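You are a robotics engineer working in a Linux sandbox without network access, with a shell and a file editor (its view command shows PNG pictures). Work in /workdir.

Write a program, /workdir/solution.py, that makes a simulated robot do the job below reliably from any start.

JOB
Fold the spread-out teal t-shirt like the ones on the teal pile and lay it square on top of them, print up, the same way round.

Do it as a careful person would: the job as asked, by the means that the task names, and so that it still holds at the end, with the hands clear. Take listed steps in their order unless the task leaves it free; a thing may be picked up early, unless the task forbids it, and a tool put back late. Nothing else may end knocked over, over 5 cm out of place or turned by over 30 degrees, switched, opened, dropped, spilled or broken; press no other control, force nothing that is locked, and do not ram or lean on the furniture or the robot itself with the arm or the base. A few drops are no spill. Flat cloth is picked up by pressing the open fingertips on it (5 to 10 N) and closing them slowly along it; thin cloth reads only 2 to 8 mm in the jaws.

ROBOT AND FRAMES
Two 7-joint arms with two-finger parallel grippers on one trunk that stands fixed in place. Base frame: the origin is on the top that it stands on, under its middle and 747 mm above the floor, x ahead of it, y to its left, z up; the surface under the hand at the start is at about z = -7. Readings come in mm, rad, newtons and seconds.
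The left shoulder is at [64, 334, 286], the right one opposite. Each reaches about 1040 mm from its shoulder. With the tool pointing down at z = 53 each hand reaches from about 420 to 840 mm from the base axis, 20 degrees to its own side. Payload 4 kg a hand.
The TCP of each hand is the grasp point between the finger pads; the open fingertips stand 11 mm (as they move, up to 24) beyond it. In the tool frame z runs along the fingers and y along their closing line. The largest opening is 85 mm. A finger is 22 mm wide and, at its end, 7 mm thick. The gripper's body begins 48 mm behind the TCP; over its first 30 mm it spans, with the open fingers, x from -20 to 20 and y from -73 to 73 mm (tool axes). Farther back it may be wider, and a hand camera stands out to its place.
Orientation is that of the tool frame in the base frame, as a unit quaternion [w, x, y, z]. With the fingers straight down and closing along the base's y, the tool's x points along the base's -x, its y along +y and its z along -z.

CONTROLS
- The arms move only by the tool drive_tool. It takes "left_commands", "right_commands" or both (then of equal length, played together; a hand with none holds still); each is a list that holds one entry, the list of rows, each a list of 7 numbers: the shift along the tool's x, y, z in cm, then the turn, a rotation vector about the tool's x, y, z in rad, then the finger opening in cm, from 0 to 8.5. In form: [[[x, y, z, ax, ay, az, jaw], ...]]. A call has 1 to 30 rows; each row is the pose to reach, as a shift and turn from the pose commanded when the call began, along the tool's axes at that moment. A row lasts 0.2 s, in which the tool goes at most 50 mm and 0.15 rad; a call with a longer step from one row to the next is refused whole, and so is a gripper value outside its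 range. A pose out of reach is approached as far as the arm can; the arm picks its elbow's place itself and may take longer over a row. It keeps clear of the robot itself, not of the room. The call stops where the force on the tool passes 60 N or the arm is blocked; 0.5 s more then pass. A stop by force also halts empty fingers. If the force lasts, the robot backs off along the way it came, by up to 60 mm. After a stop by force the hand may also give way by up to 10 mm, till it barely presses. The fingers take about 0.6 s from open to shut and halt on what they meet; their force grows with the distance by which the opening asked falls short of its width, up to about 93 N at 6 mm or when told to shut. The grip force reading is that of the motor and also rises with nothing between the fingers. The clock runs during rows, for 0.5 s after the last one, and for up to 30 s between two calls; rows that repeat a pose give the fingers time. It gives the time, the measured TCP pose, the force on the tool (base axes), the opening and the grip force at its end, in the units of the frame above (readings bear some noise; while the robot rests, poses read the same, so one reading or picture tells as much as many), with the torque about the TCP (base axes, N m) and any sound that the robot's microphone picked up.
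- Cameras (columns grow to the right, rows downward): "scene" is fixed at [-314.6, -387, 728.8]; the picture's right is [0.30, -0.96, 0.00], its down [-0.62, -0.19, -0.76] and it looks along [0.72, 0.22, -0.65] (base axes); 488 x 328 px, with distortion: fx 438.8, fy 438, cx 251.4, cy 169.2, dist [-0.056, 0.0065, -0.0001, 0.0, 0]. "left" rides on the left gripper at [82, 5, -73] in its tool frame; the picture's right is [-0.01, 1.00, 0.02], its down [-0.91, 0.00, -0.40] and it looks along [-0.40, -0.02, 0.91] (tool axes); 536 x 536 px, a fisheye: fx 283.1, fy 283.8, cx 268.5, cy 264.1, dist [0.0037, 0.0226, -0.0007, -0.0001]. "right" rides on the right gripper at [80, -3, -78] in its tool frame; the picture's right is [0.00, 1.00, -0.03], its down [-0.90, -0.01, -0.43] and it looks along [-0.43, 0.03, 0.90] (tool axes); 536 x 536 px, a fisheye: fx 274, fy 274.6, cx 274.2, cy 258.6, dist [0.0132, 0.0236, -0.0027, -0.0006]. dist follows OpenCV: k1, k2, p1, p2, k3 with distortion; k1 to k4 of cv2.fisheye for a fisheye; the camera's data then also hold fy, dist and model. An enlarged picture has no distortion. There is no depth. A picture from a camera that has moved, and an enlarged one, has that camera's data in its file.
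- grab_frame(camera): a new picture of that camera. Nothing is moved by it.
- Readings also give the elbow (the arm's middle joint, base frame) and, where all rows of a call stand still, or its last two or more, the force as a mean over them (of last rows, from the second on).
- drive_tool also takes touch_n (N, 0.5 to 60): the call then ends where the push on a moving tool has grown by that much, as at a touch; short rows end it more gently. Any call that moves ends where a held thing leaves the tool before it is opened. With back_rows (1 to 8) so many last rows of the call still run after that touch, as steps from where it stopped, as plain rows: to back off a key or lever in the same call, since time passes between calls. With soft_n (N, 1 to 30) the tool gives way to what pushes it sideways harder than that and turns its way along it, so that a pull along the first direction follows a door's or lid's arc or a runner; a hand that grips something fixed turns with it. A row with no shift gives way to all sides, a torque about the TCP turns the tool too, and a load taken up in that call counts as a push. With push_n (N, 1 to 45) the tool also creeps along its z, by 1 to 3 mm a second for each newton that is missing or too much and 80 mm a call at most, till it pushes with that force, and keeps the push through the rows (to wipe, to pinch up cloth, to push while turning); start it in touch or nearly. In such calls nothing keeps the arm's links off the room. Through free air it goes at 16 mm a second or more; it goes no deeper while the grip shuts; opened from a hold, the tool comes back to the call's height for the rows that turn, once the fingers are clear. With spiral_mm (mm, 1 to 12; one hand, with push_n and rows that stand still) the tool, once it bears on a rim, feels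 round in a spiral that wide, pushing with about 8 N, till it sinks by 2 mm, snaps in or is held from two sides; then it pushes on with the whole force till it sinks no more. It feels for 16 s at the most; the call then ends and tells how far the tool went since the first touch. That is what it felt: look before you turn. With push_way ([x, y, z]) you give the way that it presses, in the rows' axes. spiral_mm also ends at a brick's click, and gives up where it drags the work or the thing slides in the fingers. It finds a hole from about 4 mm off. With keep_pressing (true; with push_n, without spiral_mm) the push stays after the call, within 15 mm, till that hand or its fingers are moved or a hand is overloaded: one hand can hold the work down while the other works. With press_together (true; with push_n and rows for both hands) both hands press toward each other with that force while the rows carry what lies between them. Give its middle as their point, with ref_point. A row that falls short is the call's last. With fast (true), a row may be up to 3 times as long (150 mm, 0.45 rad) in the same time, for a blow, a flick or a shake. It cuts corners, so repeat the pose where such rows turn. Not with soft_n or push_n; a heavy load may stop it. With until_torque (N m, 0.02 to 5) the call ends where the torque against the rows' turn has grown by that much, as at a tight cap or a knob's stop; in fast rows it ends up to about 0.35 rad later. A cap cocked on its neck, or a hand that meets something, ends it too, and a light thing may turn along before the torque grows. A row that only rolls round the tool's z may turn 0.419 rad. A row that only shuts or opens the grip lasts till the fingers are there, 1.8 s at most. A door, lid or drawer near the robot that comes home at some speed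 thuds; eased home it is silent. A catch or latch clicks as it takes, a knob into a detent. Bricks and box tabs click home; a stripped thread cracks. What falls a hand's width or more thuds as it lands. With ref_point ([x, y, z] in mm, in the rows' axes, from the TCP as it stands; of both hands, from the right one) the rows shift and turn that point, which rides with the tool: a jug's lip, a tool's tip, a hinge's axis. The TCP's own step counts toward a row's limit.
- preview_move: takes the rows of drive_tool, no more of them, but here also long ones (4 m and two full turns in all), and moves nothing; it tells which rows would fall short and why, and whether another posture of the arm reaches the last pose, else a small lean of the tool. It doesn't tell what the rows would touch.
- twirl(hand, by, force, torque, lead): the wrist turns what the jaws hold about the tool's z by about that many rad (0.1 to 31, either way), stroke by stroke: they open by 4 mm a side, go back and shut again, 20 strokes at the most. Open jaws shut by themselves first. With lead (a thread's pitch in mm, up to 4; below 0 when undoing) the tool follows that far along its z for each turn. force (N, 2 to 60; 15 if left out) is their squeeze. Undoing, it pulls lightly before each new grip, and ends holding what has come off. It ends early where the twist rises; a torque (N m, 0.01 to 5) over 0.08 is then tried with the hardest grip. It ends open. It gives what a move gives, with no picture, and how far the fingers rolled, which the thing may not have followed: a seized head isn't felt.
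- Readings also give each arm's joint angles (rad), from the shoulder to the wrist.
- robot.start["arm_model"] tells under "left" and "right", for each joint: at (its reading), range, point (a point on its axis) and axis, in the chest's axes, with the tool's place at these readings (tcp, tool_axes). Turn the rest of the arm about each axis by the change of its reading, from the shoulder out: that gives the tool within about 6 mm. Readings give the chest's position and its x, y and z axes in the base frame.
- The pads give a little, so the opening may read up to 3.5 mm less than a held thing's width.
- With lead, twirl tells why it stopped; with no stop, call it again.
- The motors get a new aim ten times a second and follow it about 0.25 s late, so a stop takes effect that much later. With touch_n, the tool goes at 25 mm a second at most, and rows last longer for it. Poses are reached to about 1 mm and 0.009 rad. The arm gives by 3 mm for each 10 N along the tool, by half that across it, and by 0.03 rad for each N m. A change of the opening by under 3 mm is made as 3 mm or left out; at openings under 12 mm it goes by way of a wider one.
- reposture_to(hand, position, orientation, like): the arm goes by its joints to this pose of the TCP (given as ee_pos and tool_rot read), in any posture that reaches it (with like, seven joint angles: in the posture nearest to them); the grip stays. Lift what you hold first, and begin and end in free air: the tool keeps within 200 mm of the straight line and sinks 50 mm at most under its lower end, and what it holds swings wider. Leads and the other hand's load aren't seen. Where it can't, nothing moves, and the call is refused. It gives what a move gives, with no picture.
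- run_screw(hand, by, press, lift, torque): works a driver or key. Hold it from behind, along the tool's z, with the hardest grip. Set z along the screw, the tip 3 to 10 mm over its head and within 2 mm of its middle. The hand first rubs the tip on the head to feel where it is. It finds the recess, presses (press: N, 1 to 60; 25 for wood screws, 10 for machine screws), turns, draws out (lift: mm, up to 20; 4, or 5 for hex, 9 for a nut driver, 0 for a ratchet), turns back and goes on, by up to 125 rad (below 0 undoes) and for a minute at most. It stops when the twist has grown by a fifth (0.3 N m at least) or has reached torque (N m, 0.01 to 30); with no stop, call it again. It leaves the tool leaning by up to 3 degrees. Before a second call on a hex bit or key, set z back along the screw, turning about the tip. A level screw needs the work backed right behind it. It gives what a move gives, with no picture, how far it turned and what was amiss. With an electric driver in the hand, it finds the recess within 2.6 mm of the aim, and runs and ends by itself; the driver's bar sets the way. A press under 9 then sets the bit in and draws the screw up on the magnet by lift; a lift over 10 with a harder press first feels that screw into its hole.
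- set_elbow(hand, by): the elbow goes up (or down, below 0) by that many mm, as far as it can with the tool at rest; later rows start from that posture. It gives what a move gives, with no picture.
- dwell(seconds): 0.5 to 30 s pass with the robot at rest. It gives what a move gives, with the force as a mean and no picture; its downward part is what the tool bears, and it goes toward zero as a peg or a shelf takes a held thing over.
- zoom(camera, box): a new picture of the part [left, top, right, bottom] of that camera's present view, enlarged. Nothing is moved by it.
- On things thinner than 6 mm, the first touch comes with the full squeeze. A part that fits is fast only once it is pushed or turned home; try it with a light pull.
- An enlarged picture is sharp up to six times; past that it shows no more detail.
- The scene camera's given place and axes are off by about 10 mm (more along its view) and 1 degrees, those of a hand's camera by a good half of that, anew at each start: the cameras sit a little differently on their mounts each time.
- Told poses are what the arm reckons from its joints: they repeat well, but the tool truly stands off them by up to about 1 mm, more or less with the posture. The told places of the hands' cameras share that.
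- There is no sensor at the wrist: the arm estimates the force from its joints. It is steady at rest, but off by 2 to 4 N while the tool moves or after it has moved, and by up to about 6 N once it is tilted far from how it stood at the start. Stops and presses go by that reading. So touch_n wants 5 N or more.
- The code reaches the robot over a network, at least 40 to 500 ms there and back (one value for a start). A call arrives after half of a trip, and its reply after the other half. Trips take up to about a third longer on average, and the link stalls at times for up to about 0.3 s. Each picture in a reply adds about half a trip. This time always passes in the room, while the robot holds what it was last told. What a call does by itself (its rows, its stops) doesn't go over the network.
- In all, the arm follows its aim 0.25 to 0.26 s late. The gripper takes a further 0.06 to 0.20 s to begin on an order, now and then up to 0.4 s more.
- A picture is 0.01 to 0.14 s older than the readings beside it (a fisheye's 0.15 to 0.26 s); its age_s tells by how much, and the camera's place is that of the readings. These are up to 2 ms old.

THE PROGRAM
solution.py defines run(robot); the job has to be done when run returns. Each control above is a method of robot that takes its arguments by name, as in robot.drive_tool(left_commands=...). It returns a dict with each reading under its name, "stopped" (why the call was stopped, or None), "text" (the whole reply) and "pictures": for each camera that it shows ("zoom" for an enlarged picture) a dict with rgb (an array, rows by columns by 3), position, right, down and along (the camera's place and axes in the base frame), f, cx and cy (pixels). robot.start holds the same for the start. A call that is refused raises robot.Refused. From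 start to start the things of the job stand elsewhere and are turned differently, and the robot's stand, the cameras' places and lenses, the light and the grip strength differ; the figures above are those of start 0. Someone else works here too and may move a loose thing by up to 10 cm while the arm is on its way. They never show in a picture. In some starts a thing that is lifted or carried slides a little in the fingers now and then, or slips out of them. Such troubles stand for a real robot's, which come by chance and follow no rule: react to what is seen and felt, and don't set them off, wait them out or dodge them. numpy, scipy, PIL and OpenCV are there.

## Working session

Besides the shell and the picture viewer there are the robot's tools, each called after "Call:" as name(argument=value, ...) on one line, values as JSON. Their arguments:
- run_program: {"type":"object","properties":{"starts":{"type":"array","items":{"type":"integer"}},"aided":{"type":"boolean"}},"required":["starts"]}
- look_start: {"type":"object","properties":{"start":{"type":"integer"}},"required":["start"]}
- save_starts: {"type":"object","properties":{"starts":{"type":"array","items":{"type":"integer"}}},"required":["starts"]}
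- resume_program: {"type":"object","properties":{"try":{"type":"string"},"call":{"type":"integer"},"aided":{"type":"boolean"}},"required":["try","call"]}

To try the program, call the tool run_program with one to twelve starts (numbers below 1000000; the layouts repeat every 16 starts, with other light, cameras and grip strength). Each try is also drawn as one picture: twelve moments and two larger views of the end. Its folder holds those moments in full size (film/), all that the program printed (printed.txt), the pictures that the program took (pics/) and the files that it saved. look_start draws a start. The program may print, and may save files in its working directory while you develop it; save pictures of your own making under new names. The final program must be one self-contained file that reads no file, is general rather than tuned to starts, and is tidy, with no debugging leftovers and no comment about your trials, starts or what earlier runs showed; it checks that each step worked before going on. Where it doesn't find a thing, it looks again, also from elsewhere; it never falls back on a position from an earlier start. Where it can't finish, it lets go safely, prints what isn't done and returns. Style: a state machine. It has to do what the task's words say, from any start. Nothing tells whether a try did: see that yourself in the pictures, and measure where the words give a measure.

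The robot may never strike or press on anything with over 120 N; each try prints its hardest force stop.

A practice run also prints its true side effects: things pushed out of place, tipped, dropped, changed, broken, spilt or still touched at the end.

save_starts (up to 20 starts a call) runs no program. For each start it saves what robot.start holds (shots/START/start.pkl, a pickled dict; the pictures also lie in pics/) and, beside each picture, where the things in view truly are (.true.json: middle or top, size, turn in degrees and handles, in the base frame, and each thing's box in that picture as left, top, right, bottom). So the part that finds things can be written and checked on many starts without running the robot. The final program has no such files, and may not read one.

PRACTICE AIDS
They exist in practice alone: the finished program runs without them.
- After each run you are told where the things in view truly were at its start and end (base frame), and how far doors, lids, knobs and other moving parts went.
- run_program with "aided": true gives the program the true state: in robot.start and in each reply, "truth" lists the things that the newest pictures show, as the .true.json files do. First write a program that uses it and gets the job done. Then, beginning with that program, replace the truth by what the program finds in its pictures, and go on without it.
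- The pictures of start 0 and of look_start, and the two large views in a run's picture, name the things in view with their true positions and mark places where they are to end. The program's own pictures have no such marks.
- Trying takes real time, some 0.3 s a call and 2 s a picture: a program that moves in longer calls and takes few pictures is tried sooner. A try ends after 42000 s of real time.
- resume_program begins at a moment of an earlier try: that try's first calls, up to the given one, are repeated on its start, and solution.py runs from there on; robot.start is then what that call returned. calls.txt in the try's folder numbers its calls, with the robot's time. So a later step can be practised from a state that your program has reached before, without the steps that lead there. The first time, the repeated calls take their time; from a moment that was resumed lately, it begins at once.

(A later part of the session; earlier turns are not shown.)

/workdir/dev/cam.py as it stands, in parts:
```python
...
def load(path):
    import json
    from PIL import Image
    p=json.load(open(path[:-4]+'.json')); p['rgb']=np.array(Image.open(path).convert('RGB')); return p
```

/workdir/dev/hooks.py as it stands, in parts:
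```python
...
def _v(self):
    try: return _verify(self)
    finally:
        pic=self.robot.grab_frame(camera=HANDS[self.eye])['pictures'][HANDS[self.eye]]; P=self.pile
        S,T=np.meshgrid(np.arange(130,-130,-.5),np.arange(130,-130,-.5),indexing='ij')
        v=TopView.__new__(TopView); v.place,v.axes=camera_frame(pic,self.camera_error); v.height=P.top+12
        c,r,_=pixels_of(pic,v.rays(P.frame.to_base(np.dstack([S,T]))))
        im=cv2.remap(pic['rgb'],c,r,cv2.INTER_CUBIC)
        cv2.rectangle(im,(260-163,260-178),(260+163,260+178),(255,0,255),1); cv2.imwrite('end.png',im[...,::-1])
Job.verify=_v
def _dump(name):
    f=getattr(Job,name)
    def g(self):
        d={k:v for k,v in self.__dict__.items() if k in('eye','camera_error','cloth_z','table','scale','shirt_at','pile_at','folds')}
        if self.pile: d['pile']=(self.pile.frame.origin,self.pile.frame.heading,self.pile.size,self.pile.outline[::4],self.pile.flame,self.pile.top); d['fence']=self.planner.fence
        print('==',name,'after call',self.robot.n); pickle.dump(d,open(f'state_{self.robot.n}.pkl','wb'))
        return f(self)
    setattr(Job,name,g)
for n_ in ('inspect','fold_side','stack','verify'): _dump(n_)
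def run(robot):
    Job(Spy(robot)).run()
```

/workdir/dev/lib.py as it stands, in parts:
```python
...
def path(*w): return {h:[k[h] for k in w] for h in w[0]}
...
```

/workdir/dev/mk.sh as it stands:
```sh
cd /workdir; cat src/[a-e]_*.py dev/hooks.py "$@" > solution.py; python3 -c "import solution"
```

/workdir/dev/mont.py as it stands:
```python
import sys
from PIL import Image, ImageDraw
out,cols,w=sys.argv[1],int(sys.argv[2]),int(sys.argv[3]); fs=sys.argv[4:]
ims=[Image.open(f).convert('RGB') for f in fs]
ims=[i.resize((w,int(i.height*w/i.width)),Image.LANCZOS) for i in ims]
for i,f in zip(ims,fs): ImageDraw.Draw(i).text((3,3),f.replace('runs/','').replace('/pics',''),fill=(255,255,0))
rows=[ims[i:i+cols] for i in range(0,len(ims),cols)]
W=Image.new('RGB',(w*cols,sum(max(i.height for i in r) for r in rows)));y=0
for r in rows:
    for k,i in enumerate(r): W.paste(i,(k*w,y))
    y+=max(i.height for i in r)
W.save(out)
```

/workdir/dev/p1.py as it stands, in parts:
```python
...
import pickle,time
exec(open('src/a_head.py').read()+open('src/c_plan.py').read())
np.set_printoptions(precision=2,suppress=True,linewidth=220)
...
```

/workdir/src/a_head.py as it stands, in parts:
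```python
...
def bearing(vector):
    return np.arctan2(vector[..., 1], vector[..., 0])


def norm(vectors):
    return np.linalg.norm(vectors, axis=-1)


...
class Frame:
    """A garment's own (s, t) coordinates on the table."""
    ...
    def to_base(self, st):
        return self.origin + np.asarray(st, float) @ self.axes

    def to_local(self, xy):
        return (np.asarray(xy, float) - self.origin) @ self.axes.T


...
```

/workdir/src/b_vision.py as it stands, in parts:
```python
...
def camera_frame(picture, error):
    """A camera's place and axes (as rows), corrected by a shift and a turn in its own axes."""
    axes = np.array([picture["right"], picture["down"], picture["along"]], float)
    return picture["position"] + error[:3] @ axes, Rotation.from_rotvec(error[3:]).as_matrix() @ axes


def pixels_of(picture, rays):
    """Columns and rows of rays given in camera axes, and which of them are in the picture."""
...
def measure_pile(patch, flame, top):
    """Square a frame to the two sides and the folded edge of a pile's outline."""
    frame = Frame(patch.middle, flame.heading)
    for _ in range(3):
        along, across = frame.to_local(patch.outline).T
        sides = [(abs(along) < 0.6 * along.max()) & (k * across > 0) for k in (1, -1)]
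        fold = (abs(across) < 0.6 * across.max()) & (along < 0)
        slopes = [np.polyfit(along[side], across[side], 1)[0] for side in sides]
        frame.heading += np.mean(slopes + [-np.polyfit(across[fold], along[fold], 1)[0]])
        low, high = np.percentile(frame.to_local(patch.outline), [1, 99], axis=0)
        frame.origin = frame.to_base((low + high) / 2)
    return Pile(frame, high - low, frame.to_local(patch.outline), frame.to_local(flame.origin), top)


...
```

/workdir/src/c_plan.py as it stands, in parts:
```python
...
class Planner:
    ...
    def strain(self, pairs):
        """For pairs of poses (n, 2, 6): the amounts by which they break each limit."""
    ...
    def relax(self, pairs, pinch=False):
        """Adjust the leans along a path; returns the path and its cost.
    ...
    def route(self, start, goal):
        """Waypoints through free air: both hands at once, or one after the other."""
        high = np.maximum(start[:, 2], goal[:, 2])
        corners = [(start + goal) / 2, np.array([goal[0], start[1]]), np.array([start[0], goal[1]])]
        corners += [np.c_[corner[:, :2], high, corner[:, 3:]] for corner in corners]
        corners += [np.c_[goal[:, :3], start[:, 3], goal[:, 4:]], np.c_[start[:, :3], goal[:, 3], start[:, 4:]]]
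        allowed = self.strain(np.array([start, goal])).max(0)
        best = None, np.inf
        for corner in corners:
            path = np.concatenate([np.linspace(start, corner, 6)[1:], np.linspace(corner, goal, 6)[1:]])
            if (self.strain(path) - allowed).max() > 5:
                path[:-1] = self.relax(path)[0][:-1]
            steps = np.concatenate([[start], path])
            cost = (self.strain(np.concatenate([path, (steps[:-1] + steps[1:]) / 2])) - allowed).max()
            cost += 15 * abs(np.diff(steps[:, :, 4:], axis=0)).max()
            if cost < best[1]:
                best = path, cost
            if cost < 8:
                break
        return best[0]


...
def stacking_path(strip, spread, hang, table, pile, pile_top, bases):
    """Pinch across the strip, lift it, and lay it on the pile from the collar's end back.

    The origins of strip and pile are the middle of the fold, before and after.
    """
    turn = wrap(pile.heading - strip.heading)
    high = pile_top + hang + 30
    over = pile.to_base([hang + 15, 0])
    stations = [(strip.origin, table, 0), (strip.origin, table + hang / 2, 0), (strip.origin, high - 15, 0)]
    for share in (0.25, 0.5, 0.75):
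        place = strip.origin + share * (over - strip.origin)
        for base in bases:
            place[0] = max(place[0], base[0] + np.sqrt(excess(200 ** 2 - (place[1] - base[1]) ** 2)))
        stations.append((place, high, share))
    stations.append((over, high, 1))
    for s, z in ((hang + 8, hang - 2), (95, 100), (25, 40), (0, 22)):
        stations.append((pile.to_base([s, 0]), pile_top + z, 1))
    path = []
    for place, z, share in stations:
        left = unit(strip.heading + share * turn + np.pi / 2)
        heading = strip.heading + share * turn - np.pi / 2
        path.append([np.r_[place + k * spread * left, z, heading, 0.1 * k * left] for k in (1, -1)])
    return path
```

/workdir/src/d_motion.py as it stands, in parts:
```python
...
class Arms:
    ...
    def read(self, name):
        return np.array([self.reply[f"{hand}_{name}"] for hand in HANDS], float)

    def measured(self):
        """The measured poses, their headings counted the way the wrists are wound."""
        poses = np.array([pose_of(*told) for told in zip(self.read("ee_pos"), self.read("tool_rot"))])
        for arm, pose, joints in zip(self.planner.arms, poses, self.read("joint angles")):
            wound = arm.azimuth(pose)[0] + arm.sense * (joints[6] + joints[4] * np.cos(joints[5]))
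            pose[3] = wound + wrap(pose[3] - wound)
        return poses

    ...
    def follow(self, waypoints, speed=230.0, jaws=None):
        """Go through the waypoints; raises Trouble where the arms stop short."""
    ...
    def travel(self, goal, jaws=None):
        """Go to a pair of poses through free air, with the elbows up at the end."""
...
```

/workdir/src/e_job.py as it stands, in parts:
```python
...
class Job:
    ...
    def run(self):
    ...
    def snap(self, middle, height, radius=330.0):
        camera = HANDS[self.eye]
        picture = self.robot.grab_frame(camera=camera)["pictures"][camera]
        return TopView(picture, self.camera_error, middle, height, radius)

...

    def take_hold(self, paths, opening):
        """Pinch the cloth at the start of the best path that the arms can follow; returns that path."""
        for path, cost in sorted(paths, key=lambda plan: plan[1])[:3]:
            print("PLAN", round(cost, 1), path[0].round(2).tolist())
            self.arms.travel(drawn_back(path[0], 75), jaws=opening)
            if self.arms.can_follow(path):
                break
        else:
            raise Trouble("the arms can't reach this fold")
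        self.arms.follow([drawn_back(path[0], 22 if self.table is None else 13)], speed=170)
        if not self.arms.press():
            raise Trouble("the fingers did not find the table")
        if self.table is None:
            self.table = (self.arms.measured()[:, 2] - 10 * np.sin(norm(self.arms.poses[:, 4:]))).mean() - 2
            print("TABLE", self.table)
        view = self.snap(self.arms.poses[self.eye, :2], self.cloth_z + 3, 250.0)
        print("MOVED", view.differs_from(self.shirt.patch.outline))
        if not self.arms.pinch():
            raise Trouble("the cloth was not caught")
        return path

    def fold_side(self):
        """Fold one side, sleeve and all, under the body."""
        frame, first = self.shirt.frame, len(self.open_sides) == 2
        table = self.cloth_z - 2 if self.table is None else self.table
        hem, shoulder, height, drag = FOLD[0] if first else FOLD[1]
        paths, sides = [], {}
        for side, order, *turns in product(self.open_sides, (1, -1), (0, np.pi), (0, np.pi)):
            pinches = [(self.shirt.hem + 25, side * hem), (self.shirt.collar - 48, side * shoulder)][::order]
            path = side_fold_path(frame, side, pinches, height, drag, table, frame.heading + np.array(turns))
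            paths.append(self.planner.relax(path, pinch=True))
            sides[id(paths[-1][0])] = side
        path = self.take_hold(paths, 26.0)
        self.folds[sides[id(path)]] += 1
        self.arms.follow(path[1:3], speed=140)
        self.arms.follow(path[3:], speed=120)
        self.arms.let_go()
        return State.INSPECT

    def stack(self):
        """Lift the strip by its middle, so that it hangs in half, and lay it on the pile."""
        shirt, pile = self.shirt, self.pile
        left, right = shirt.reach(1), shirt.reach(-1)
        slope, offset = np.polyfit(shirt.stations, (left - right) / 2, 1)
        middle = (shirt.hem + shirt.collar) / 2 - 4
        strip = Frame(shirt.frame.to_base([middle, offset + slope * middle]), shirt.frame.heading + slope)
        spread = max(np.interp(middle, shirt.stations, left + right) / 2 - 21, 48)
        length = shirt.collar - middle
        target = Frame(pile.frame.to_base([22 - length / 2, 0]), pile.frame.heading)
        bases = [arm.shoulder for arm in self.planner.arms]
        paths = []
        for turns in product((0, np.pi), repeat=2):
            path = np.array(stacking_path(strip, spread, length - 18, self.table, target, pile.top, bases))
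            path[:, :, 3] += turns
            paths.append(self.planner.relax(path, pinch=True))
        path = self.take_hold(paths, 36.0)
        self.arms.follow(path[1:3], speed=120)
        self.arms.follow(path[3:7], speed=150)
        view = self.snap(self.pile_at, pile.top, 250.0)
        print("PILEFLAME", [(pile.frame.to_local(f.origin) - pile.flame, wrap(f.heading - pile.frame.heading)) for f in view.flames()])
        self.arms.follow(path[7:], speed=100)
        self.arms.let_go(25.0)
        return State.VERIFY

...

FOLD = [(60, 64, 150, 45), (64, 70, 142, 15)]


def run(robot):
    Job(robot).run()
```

View /workdir/pics/m.png

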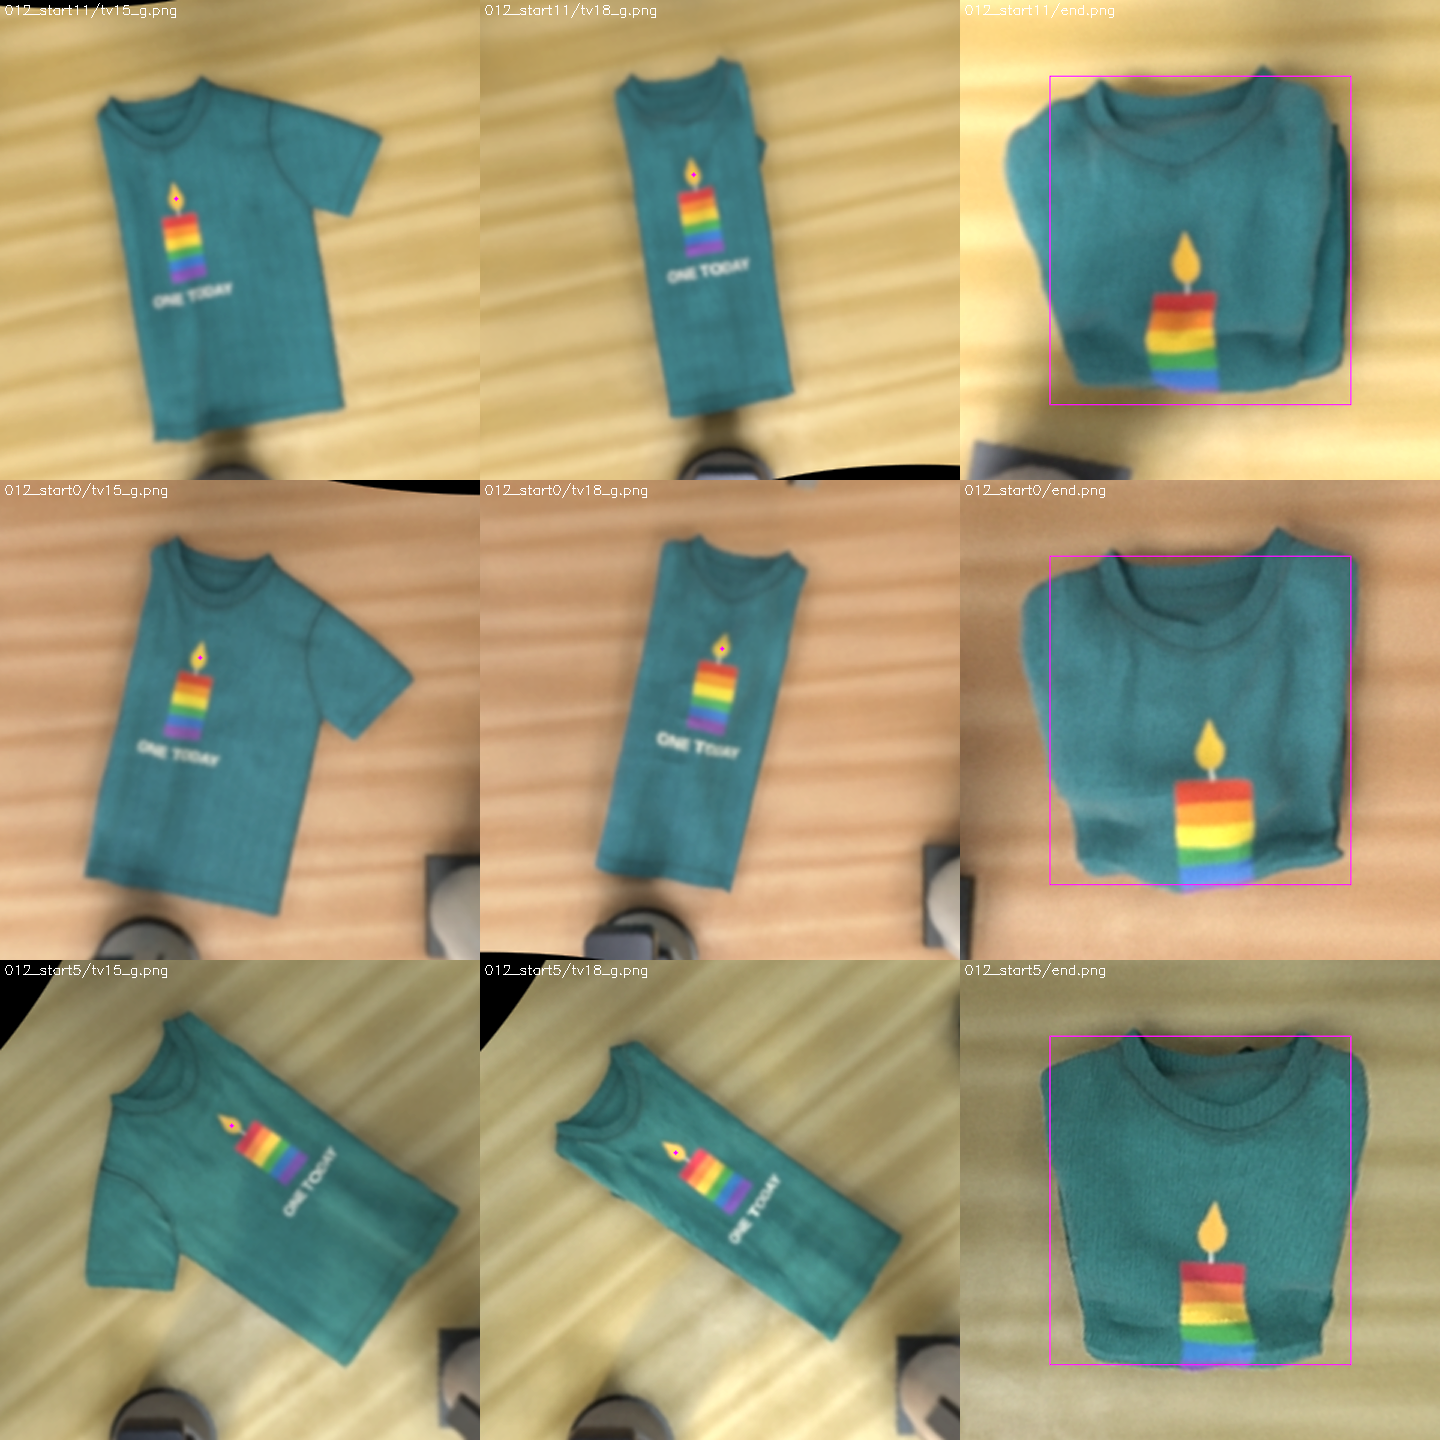

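```bash
cd /workdir && cat shots/11/pics/000_left.true.json | head -c 1800; echo; ls runs/012_start11/pics | head -50; cat runs/012_start11/calls.txt | cut -c1-100 | head -5; grep "^#" runs/012_start11/printed.txt | cut -c1-200 | head -42
```

```text
{"time_s": 0.0, "things": [{"name": "teal t-shirt", "centre": [279.0, -6.0, 2.0], "corners": [[334.0, 214.0, 3.0], [79.0, 100.0, 2.0], [120.0, -166.0, 4.0], [398.0, -199.0, 3.0]], "top_z": 9.0, "own_corners": [[79.0, 100.0, 2.0], [120.0, -166.0, 4.0], [398.0, -199.0, 3.0], [334.0, 214.0, 3.0]], "lies_open": 1.0, "neck": [439.0, 19.0, 2.0], "box": [31, -18, 359, 250]}, {"name": "folded teal t-shirt", "centre": [266.0, -409.0, 30.0], "size": [163.0, 178.0, 20.0], "yaw": -75.0, "tilt": 0, "foot_top_z": [20.0, 40.0], "box": [-23, 98, 50, 227]}, {"name": "folded teal t-shirt", "centre": [266.0, -418.0, 10.0], "size": [163.0, 178.0, 20.0], "yaw": -77.0, "tilt": 0, "foot_top_z": [-2.0, 22.0], "box": [-16, 99, 54, 222]}, {"name": "spray bottle", "centre": [567.0, -590.0, 135.0], "size": [111.0, 58.0, 270.0], "yaw": 94.0, "tilt": 0, "foot_top_z": [0.0, 270.0], "box": [-24, 290, 27, 356]}]}
000_left.json
000_left.png
000_right.json
000_right.png
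000_scene.json
000_scene.png
005_right.json
005_right.png
009_right.json
009_right.png
013_right.json
013_right.png
016_right.json
016_right.png
020_right.json
020_right.png
024_right.json
024_right.png
027_right.json
027_right.png
031_right.json
031_right.png
040_right.json
040_right.png
049_right.json
049_right.png
058_right.json
058_right.png
067_right.json
067_right.png
076_right.json
076_right.png
082_right.json
082_right.png
088_right.json
088_right.png
089_right.json
089_right.png
1 2.7 s drive_tool
2 5.1 s set_elbow
3 6.2 s dwell
4 6.3 s grab_frame
5 11.2 s drive_tool
#1 follow<travel t2.7 r2 [226,239,362] Fz1.4 w85.3 g0.1 q[-0.2,-0.3,-0.4,1.9,-0.1,1.5,2.6] | [364,0,363] Fz-0.2 w85.3 g0.0 q[0.2,0.6,-1.3,1.3,0.6,1.7,1.8]
#2 raise_elbows<travel t5.1 r3 [227,239,362] Fz0.7 w85.3 g0.0 q[-0.2,-0.3,-0.4,1.9,-0.1,1.5,2.6] | [364,-1,363] Fz0.2 w85.3 g0.1 q[0.5,0.4,-0.5,1.3,0.2,1.5,2.2]
#5 follow<travel t11.2 r8 [227,239,362] Fz0.4 w85.3 g0.0 q[-0.2,-0.3,-0.4,1.9,-0.1,1.5,2.6] | [272,-459,363] Fz0.3 w85.3 g0.1 q[-0.2,-0.2,0.3,1.8,0.0,1.5,2.4]
#8 follow<travel t15.8 r11 [227,239,362] Fz0.8 w85.3 g0.0 q[-0.2,-0.3,-0.4,1.9,-0.1,1.5,2.6] | [320,-16,363] Fz-0.3 w85.3 g0.0 q[0.5,0.3,-0.6,1.4,0.2,1.5,1.2]
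#11 follow<travel t20.5 r15 [227,239,362] Fz0.5 w85.3 g0.1 q[-0.2,-0.3,-0.4,1.9,-0.1,1.5,2.6] | [230,-148,363] Fz0.3 w85.3 g0.1 q[0.2,-0.2,-0.5,1.8,-0.1,1.5,1.6]
#14 follow<travel t26.3 r19 [227,239,362] Fz0.6 w85.3 g0.0 q[-0.2,-0.3,-0.4,1.9,-0.1,1.5,2.6] | [210,-38,333] Fz0.0 w85.3 g0.0 q[0.3,0.1,-0.9,1.7,0.1,1.4,-1.5]
#17 follow<travel t30.3 r22 [227,239,362] Fz0.6 w85.3 g0.1 q[-0.2,-0.3,-0.4,1.9,-0.1,1.5,2.6] | [226,-266,268] Fz1.3 w85.3 g0.1 q[0.0,-0.3,-0.2,2.2,-0.1,1.2,-0.5]
#20 follow<travel t34.2 r25 [227,239,362] Fz0.7 w85.3 g0.2 q[-0.2,-0.3,-0.4,1.9,-0.1,1.5,2.6] | [220,-395,268] Fz0.3 w85.3 g0.1 q[-0.1,-0.3,0.2,2.2,0.1,1.2,-0.0]
#23 follow<travel t38.9 r28 [227,239,362] Fz0.8 w85.3 g0.1 q[-0.2,-0.3,-0.4,1.9,-0.1,1.5,2.6] | [239,2,359] Fz-0.3 w85.3 g0.0 q[0.4,0.2,-0.9,1.5,0.2,1.5,-1.6]
#26 follow<travel t43.2 r32 [389,75,91] Fz1.8 w25.9 g0.1 q[0.2,0.6,-0.6,1.9,0.5,0.8,1.8] | [113,27,92] Fz2.0 w26.5 g0.0 q[0.9,0.6,-0.7,2.1,0.6,0.7,-1.9]
#27 raise_elbows<travel t44.8 r33 [389,75,91] Fz1.9 w25.9 g0.0 q[0.2,0.6,-0.6,1.9,0.5,0.8,1.8] | [113,27,92] Fz-0.4 w26.5 g0.1 q[1.2,0.5,-0.4,2.1,0.3,0.6,-1.6]
#29 follow<take_hold t46.7 r34 [389,75,38] Fz1.5 w25.9 g0.0 q[0.3,0.7,-0.5,1.9,0.6,0.6,1.8] | [113,28,39] Fz1.0 w26.5 g0.1 q[1.2,0.6,-0.3,2.1,0.4,0.4,-1.6]
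#30 press<take_hold t48.7 r40 [390,74,26] Fz5.0 w25.9 g0.2 q[0.3,0.8,-0.5,1.9,0.6,0.6,1.7] | [113,28,28] Fz1.9 w26.5 g0.1 q[1.2,0.6,-0.2,2.1,0.4,0.4,-1.6]
#31 press<take_hold t50.7 r56 [390,74,26] Fz6.0 w25.9 g0.0 q[0.3,0.8,-0.5,1.9,0.6,0.6,1.7] | [113,28,26] Fz8.6 w26.7 g0.5 q[1.2,0.6,-0.2,2.1,0.4,0.4,-1.6]
#33 follow<pinch t52.9 r81 [389,74,26] Fz7.6 w3.2 g54.8 q[0.3,0.8,-0.5,1.9,0.6,0.6,1.7] | [113,29,26] Fz7.4 w2.7 g53.9 q[1.2,0.6,-0.2,2.1,0.4,0.4,-1.6]
#34 follow<fold_side t55.3 r108 [410,-62,166] Fz0.8 w3.2 g54.6 q[0.5,0.7,-0.7,1.4,0.5,1.1,1.8] | [134,-109,166] Fz1.0 w2.7 g53.0 q[0.8,0.1,-0.4,2.3,0.0,0.8,-1.1]
#35 follow<fold_side t58.4 r142 [381,124,27] Fz6.1 w3.2 g54.6 q[0.0,0.7,-0.5,2.2,0.7,0.3,1.9] | [105,77,28] Fz8.0 w2.7 g54.5 q[1.3,0.8,-0.3,1.8,0.4,0.8,-1.7]
#36 follow<let_go t61.6 r168 [380,132,105] Fz0.7 w20.0 g0.0 q[-0.2,0.6,-0.8,2.1,0.5,0.5,2.0] | [104,84,105] Fz-0.6 w20.0 g0.1 q[1.3,0.7,-0.4,1.7,0.3,1.0,-1.6]
#37 follow<travel t64.7 r169 [226,239,362] Fz2.0 w20.0 g0.0 q[-0.5,-0.4,-0.6,1.9,-0.2,1.6,2.8] | [242,-14,358] Fz0.7 w20.0 g0.0 q[0.7,0.1,-0.4,1.6,0.1,1.5,-0.9]
#40 follow<travel t75.2 r177 [127,-42,98] Fz1.8 w25.9 g0.1 q[1.2,0.5,-0.3,2.0,0.2,0.7,-1.8] | [398,1,99] Fz1.1 w25.9 g0.0 q[0.3,0.8,-0.8,1.7,0.7,1.0,2.0]
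#41 raise_elbows<travel t77.2 r178 [127,-42,98] Fz1.5 w25.9 g0.1 q[1.2,0.5,-0.3,2.0,0.2,0.7,-1.8] | [398,1,99] Fz0.9 w25.9 g0.0 q[0.6,0.6,-0.2,1.7,0.2,0.8,2.4]
#43 follow<take_hold t78.3 r179 [126,-42,36] Fz1.2 w25.9 g0.0 q[1.2,0.6,-0.2,2.1,0.3,0.5,-1.9] | [398,1,36] Fz0.2 w25.9 g0.0 q[0.6,0.8,-0.2,1.7,0.2,0.7,2.3]
#44 press<take_hold t80.3 r188 [127,-42,27] Fz2.2 w25.9 g0.1 q[1.2,0.7,-0.2,2.1,0.3,0.4,-1.9] | [398,2,26] Fz4.9 w25.9 g0.2 q[0.6,0.8,-0.2,1.8,0.3,0.6,2.3]
#45 press<take_hold t82.3 r201 [127,-42,26] Fz6.4 w25.9 g0.5 q[1.2,0.7,-0.2,2.1,0.3,0.4,-1.9] | [398,2,26] Fz7.0 w25.9 g0.5 q[0.6,0.8,-0.2,1.8,0.3,0.6,2.3]
#47 follow<pinch t88.5 r259 [127,-42,26] Fz8.0 w4.1 g19.0 q[1.2,0.7,-0.2,2.1,0.3,0.4,-1.9] | [398,2,26] Fz7.3 w2.7 g58.6 q[0.6,0.8,-0.2,1.8,0.3,0.6,2.3]
#48 follow<fold_side t90.7 r300 [103,87,165] Fz0.5 w3.5 g17.0 q[1.0,0.1,-0.4,2.3,0.1,0.7,-1.6] | [374,129,165] Fz-0.4 w2.7 g57.7 q[0.8,0.7,-0.3,1.3,0.2,1.1,2.2]
#49 follow<fold_side t93.2 r359 [130,-61,33] Fz1.1 w3.5 g16.3 q[1.2,0.8,-0.3,1.8,0.3,0.8,-1.8] | [401,-19,33] Fz1.7 w2.7 g57.8 q[0.4,0.7,-0.4,1.9,0.2,0.5,2.5]
#50 follow<let_go t95.6 r379 [132,-69,112] Fz0.6 w20.5 g0.1 q[1.2,0.6,-0.3,1.7,0.2,1.0,-1.8] | [403,-27,112] Fz-0.1 w19.7 g0.1 q[0.3,0.6,-0.4,1.8,0.1,0.7,2.6]
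#51 follow<travel t99.0 r381 [227,238,363] Fz0.7 w20.5 g0.1 q[0.6,-0.3,0.1,1.9,0.0,1.5,-0.7] | [304,11,356] Fz-0.8 w19.7 g0.1 q[0.6,0.3,-0.5,1.4,0.2,1.5,2.2]
#54 follow<travel t108.0 r387 [244,127,163] Fz1.7 w36.5 g0.2 q[0.8,0.1,0.1,2.4,-0.3,0.6,0.6] | [281,-41,159] Fz1.0 w36.7 g0.1 q[0.8,0.3,0.0,2.1,-0.3,0.6,-0.7]
#55 follow<travel t110.7 r389 [250,91,95] Fz1.9 w36.5 g0.1 q[0.6,0.3,-0.1,2.5,-0.6,0.2,1.3] | [273,-59,93] Fz1.3 w36.7 g0.1 q[0.8,0.4,0.1,2.3,-0.8,0.4,-1.3]
#57 follow<take_hold t111.8 r392 [252,76,35] Fz1.9 w36.5 g0.0 q[0.5,0.6,-0.4,2.5,-0.7,-0.1,1.3] | [270,-41,34] Fz1.3 w36.7 g0.0 q[0.6,0.6,-0.2,2.3,-1.2,0.2,-1.0]
#58 press<take_hold t113.8 r406 [253,72,28] Fz2.2 w36.5 g0.2 q[0.5,0.6,-0.4,2.5,-0.7,-0.1,1.3] | [269,-38,26] Fz5.4 w36.7 g0.4 q[0.5,0.6,-0.3,2.3,-1.2,0.1,-0.9]
#59 press<take_hold t115.8 r423 [253,72,28] Fz7.8 w36.7 g0.8 q[0.5,0.6,-0.4,2.5,-0.7,-0.2,1.3] | [269,-38,26] Fz5.8 w36.7 g0.3 q[0.5,0.6,-0.3,2.3,-1.2,0.1,-0.9]
#61 follow<pinch t121.8 r500 [253,72,29] Fz9.8 w5.7 g7.8 q[0.4,0.6,-0.4,2.5,-0.7,-0.2,1.3] | [268,-38,27] Fz11.8 w7.6 g6.5 q[0.5,0.6,-0.3,2.3,-1.2,0.1,-0.9]
#62 follow<stack t124.6 r531 [253,72,226] Fz0.5 w3.5 g57.7 q[1.0,-0.0,0.2,2.2,-0.2,0.8,0.8] | [270,-37,225] Fz-0.9 w4.1 g57.4 q[1.0,0.1,0.4,2.1,-0.4,0.8,-1.9]
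#63 follow<stack t128.4 r561 [360,-335,239] Fz0.9 w3.5 g57.5 q[1.2,0.9,0.2,0.6,-0.2,1.4,0.3] | [378,-442,240] Fz0.0 w4.1 g57.6 q[0.1,0.3,0.9,1.8,-0.5,1.3,-0.4]
#65 follow<stack t131.9 r604 [190,-365,75] Fz3.6 w3.5 g57.4 q[1.5,1.0,0.2,1.1,-0.2,0.8,0.2] | [207,-472,74] Fz3.9 w4.1 g57.6 q[-0.4,0.5,0.8,2.4,-0.7,0.8,0.4]
#66 follow<let_go t134.2 r624 [188,-354,153] Fz0.1 w24.3 g0.1 q[1.5,0.9,0.2,1.1,-0.2,1.0,0.1] | [207,-484,152] Fz-0.4 w25.1 g0.0 q[-0.3,0.3,1.0,2.3,-0.4,1.0,0.1]
#67 follow<travel t138.9 r627 [226,240,362] Fz0.0 w24.3 g0.0 q[1.2,-0.4,0.4,1.9,0.2,1.5,0.6] | [257,-367,268] Fz0.0 w25.1 g0.2 q[0.3,-0.2,0.4,2.2,0.1,1.2,-1.4]
```

```bash
cd /workdir && python3 dev/mont.py pics/m.png 3 500 $(for s in 11 0 5; do ls runs/012_start$s/pics/*right.png | tail -4 | head -3; done)
```

```text
(no output)
```

View /workdir/pics/m.png

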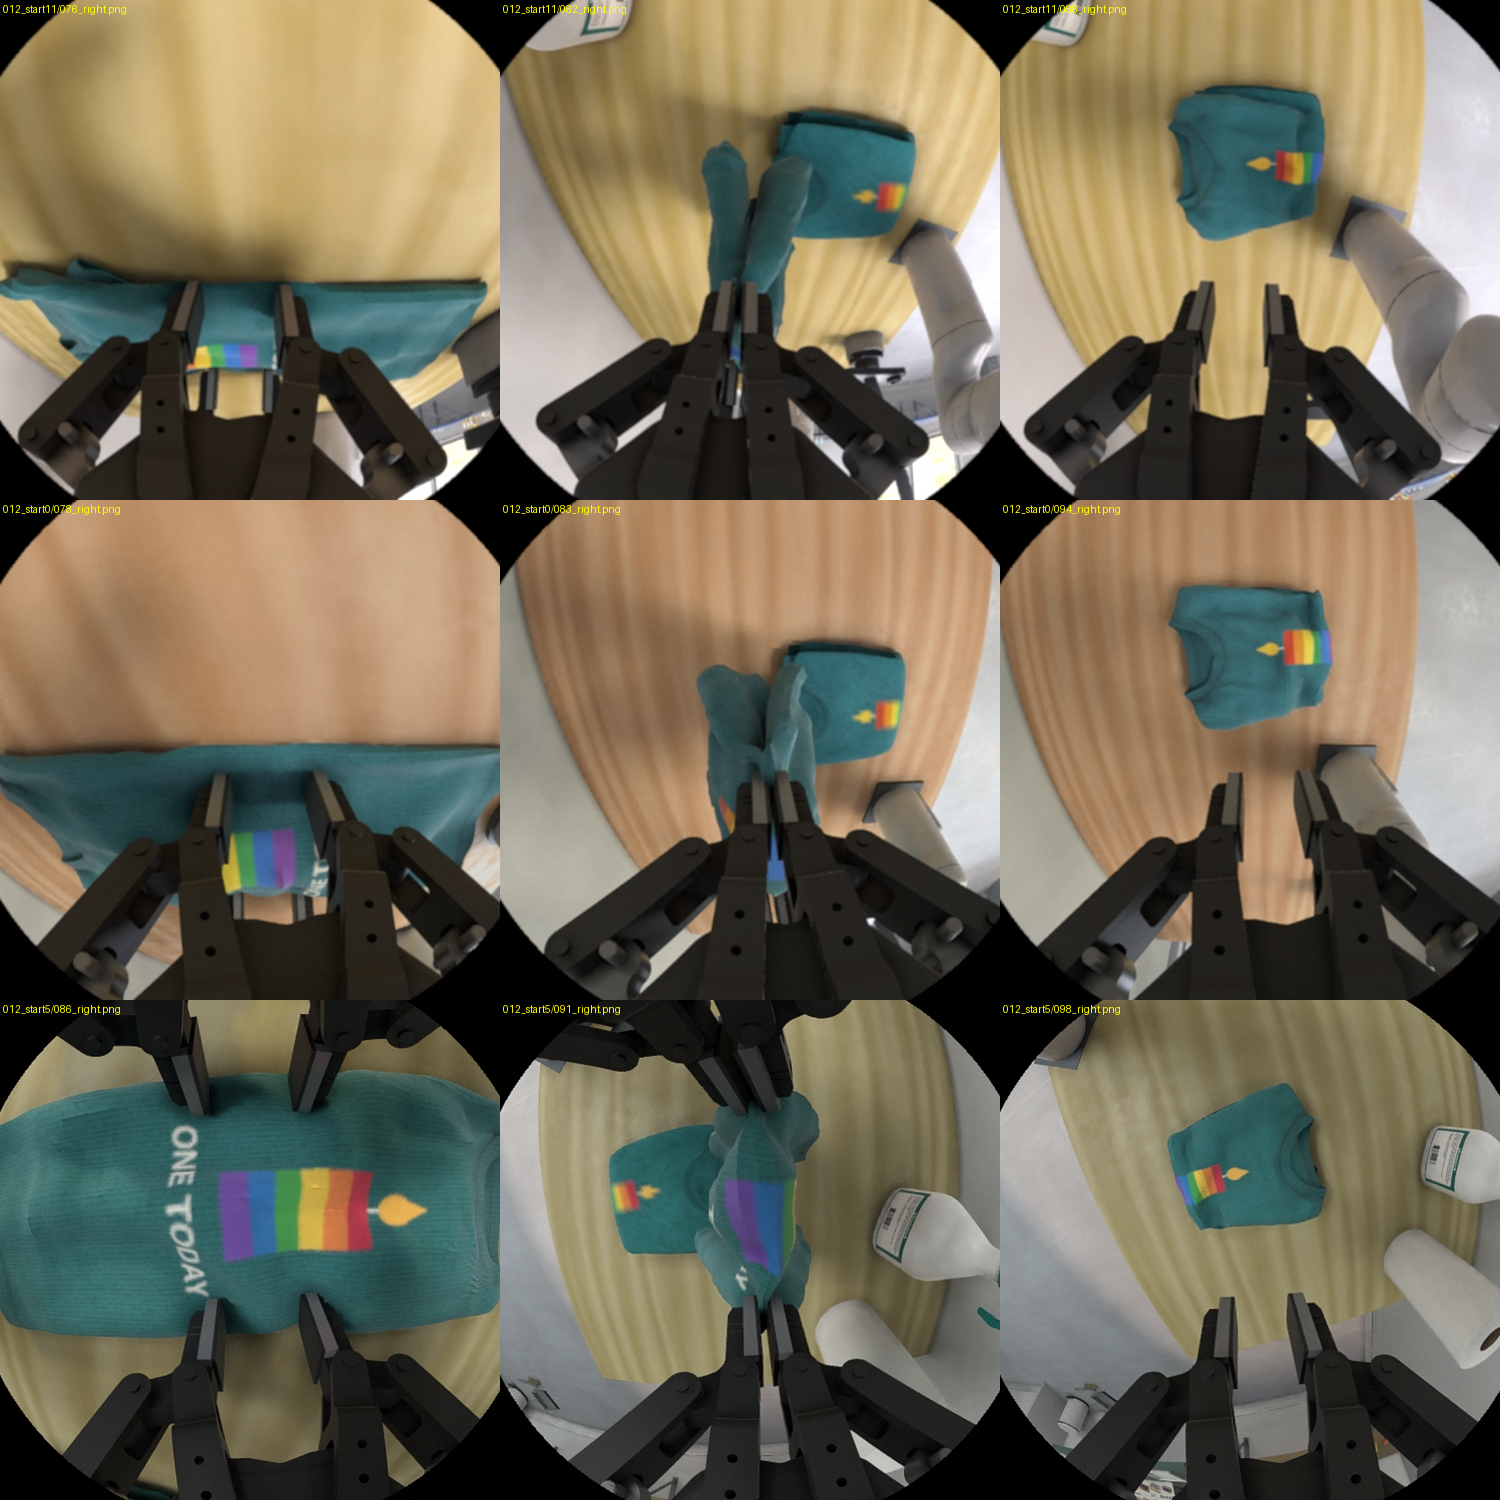

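```bash
cd /workdir && python3 - <<'EOF'
p='src/e_job.py'; s=open(p).read()
s=s.replace("""            self.table = (self.arms.measured()[:, 2] - 10 * np.sin(norm(self.arms.poses[:, 4:]))).mean() - 2
            print("TABLE", self.table)
""","""            path[:, :, 2] += self.note_table()
""")
s=s.replace("""    def take_hold(self""","""    def note_table(self):
        \"\"\"Tie the heights that were seen to the table that is felt; returns their change.\"\"\"
        self.table = (self.arms.measured()[:, 2] - 10 * np.sin(norm(self.arms.poses[:, 4:]))).mean() - 2
        change = self.table + 2 - self.cloth_z
        self.cloth_z += change
        self.pile.top += change
        self.camera_error[:3] += change * self.sighting[0].axes[:, 2]
        print("TABLE", self.table, change, self.pile.top)
        return change

    def take_hold(self""")
s=s.replace("""        spread = max(np.interp(middle, shirt.stations, left + right) / 2 - 21, 48)
""","""        spread = P["spread"]
""")
s=s.replace("FOLD[0] if first else FOLD[1]","P['f1'] if first else P['f2']")
s=s.replace("FOLD = [(60, 64, 150, 45), (64, 70, 142, 15)]","P = dict(f1=(60, 64, 150, 45), f2=(64, 70, 142, 15), spread=48, jaw=36.0, rel=22)")
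s=s.replace("self.take_hold(paths, 36.0)","self.take_hold(paths, P['jaw'])")
open(p,'w').write(s)
p='src/b_vision.py'; s=open(p).read()
s=s.replace("""    frame = Frame(patch.middle, flame.heading)
    for _ in range(3):
        along, across = frame.to_local(patch.outline).T
        sides = [(abs(along) < 0.6 * along.max()) & (k * across > 0) for k in (1, -1)]
        fold = (abs(across) < 0.6 * across.max()) & (along < 0)
        slopes = [np.polyfit(along[side], across[side], 1)[0] for side in sides]
        frame.heading += np.mean(slopes + [-np.polyfit(across[fold], along[fold], 1)[0]])
        low, high = np.percentile(frame.to_local(patch.outline), [1, 99], axis=0)
        frame.origin = frame.to_base((low + high) / 2)
""","""    frame = Frame(patch.middle, flame.heading)
    along, across = frame.to_local(patch.outline).T
    sides = [(abs(along) < 0.6 * along.max()) & (k * across > 0) for k in (1, -1)]
    frame.heading += 0.4 * np.mean([np.polyfit(along[side], across[side], 1)[0] for side in sides])
    low, high = np.percentile(frame.to_local(patch.outline), [1, 99], axis=0)
    frame.origin = frame.to_base((low + high) / 2)
""").replace("Square a frame to the two sides and the folded edge of a pile's outline.","Square a frame to a pile's print and the two sides of its outline.")
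open(p,'w').write(s)
p='src/c_plan.py'; s=open(p).read()
s=s.replace("""        corners += [np.c_[corner[:, :2], high, corner[:, 3:]] for corner in corners]
""","""        corners += [np.c_[corner[:, :2], high, corner[:, 3:]] for corner in corners]
        for k, share in product(range(2), (0.2, 0.5, 0.8)):
            corners.append(start + share * (goal - start))
            corners[-1][k, 0] += 90
""")
s=s.replace("(25, 40), (0, 22))","(25, 18 + P['rel']), (0, P['rel']))")
open(p,'w').write(s)
p='dev/hooks.py'; s=open(p).read()
s=s.replace("""cv2.imwrite('end.png',im[...,::-1])
""","""cv2.imwrite('end.png',im[...,::-1])
        try:
            way=bearing(P.frame.origin-self.shirt_at); v=P.frame.axes[1]*np.sign((self.shirt_at-P.frame.origin)@P.frame.axes[1])
            goal=self.arms.poses.copy(); goal[1]=np.r_[P.frame.origin+215*v+10*P.frame.axes[0],self.table+90,bearing(-v),0.35*v]
            if self.planner.strain(goal[None]).max()>3: goal=self.planner.relax([goal])[0][0]
            self.arms.travel(goal); goal[1,2]-=65; self.arms.follow([goal]); self.robot.dwell(seconds=.5)
            pic=self.robot.grab_frame(camera='right')['pictures']['right']
            place,axes=camera_frame(pic,self.camera_error)
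            S,Z=np.meshgrid(np.arange(-130,130,.5),np.arange(170,-90,-.5))
            X=np.dstack([P.frame.to_base(np.dstack([S,0*S])),Z+self.table])
            c,r,_=pixels_of(pic,(X-place)@axes.T); cv2.imwrite('side.png',cv2.remap(pic['rgb'],c,r,cv2.INTER_CUBIC)[...,::-1])
        except Exception as e: print('side view failed',e)
""")
s=s.replace("""def run(robot):
""","""def run(robot):
    n=STARTS.get(round(robot.start['pictures']['left']['f']+robot.start['pictures']['right']['cx']*7,1)); P.update(EXP.get(n,{})); print('PARAM',n,P)
""")
open(p,'w').write(s)
import pickle
T={}
for n in range(32):
    d=pickle.load(open(f'shots/{n}/start.pkl','rb')); T[round(d['pictures']['left']['f']+d['pictures']['right']['cx']*7,1)]=n
print(len(T)); open('dev/starts.py','w').write(f'STARTS={T}\nEXP={{}}\n')
EOF
sed -i 's#dev/hooks.py#dev/hooks.py dev/starts.py#' dev/mk.sh
cat > dev/x.py <<'EOF'
A=dict(f1=(72,72,145,45),f2=(76,78,138,15)); B=dict(f1=(74,64,150,45),f2=(78,70,142,15)); C=dict(f1=(66,68,148,45),f2=(70,74,140,15))
EXP={1:dict(A,spread=32),2:dict(A,spread=40),3:dict(A,spread=48),4:dict(B,spread=32),6:dict(B,spread=40),7:dict(B,spread=48),
 8:dict(C,spread=32),9:dict(C,spread=40),10:dict(C,spread=48,jaw=26.),12:dict(A,spread=40,jaw=26.),13:dict(B,spread=40,jaw=50.),14:dict(A,spread=40,jaw=50.)}
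EOF
sh dev/mk.sh dev/x.py
```

```text
31
```

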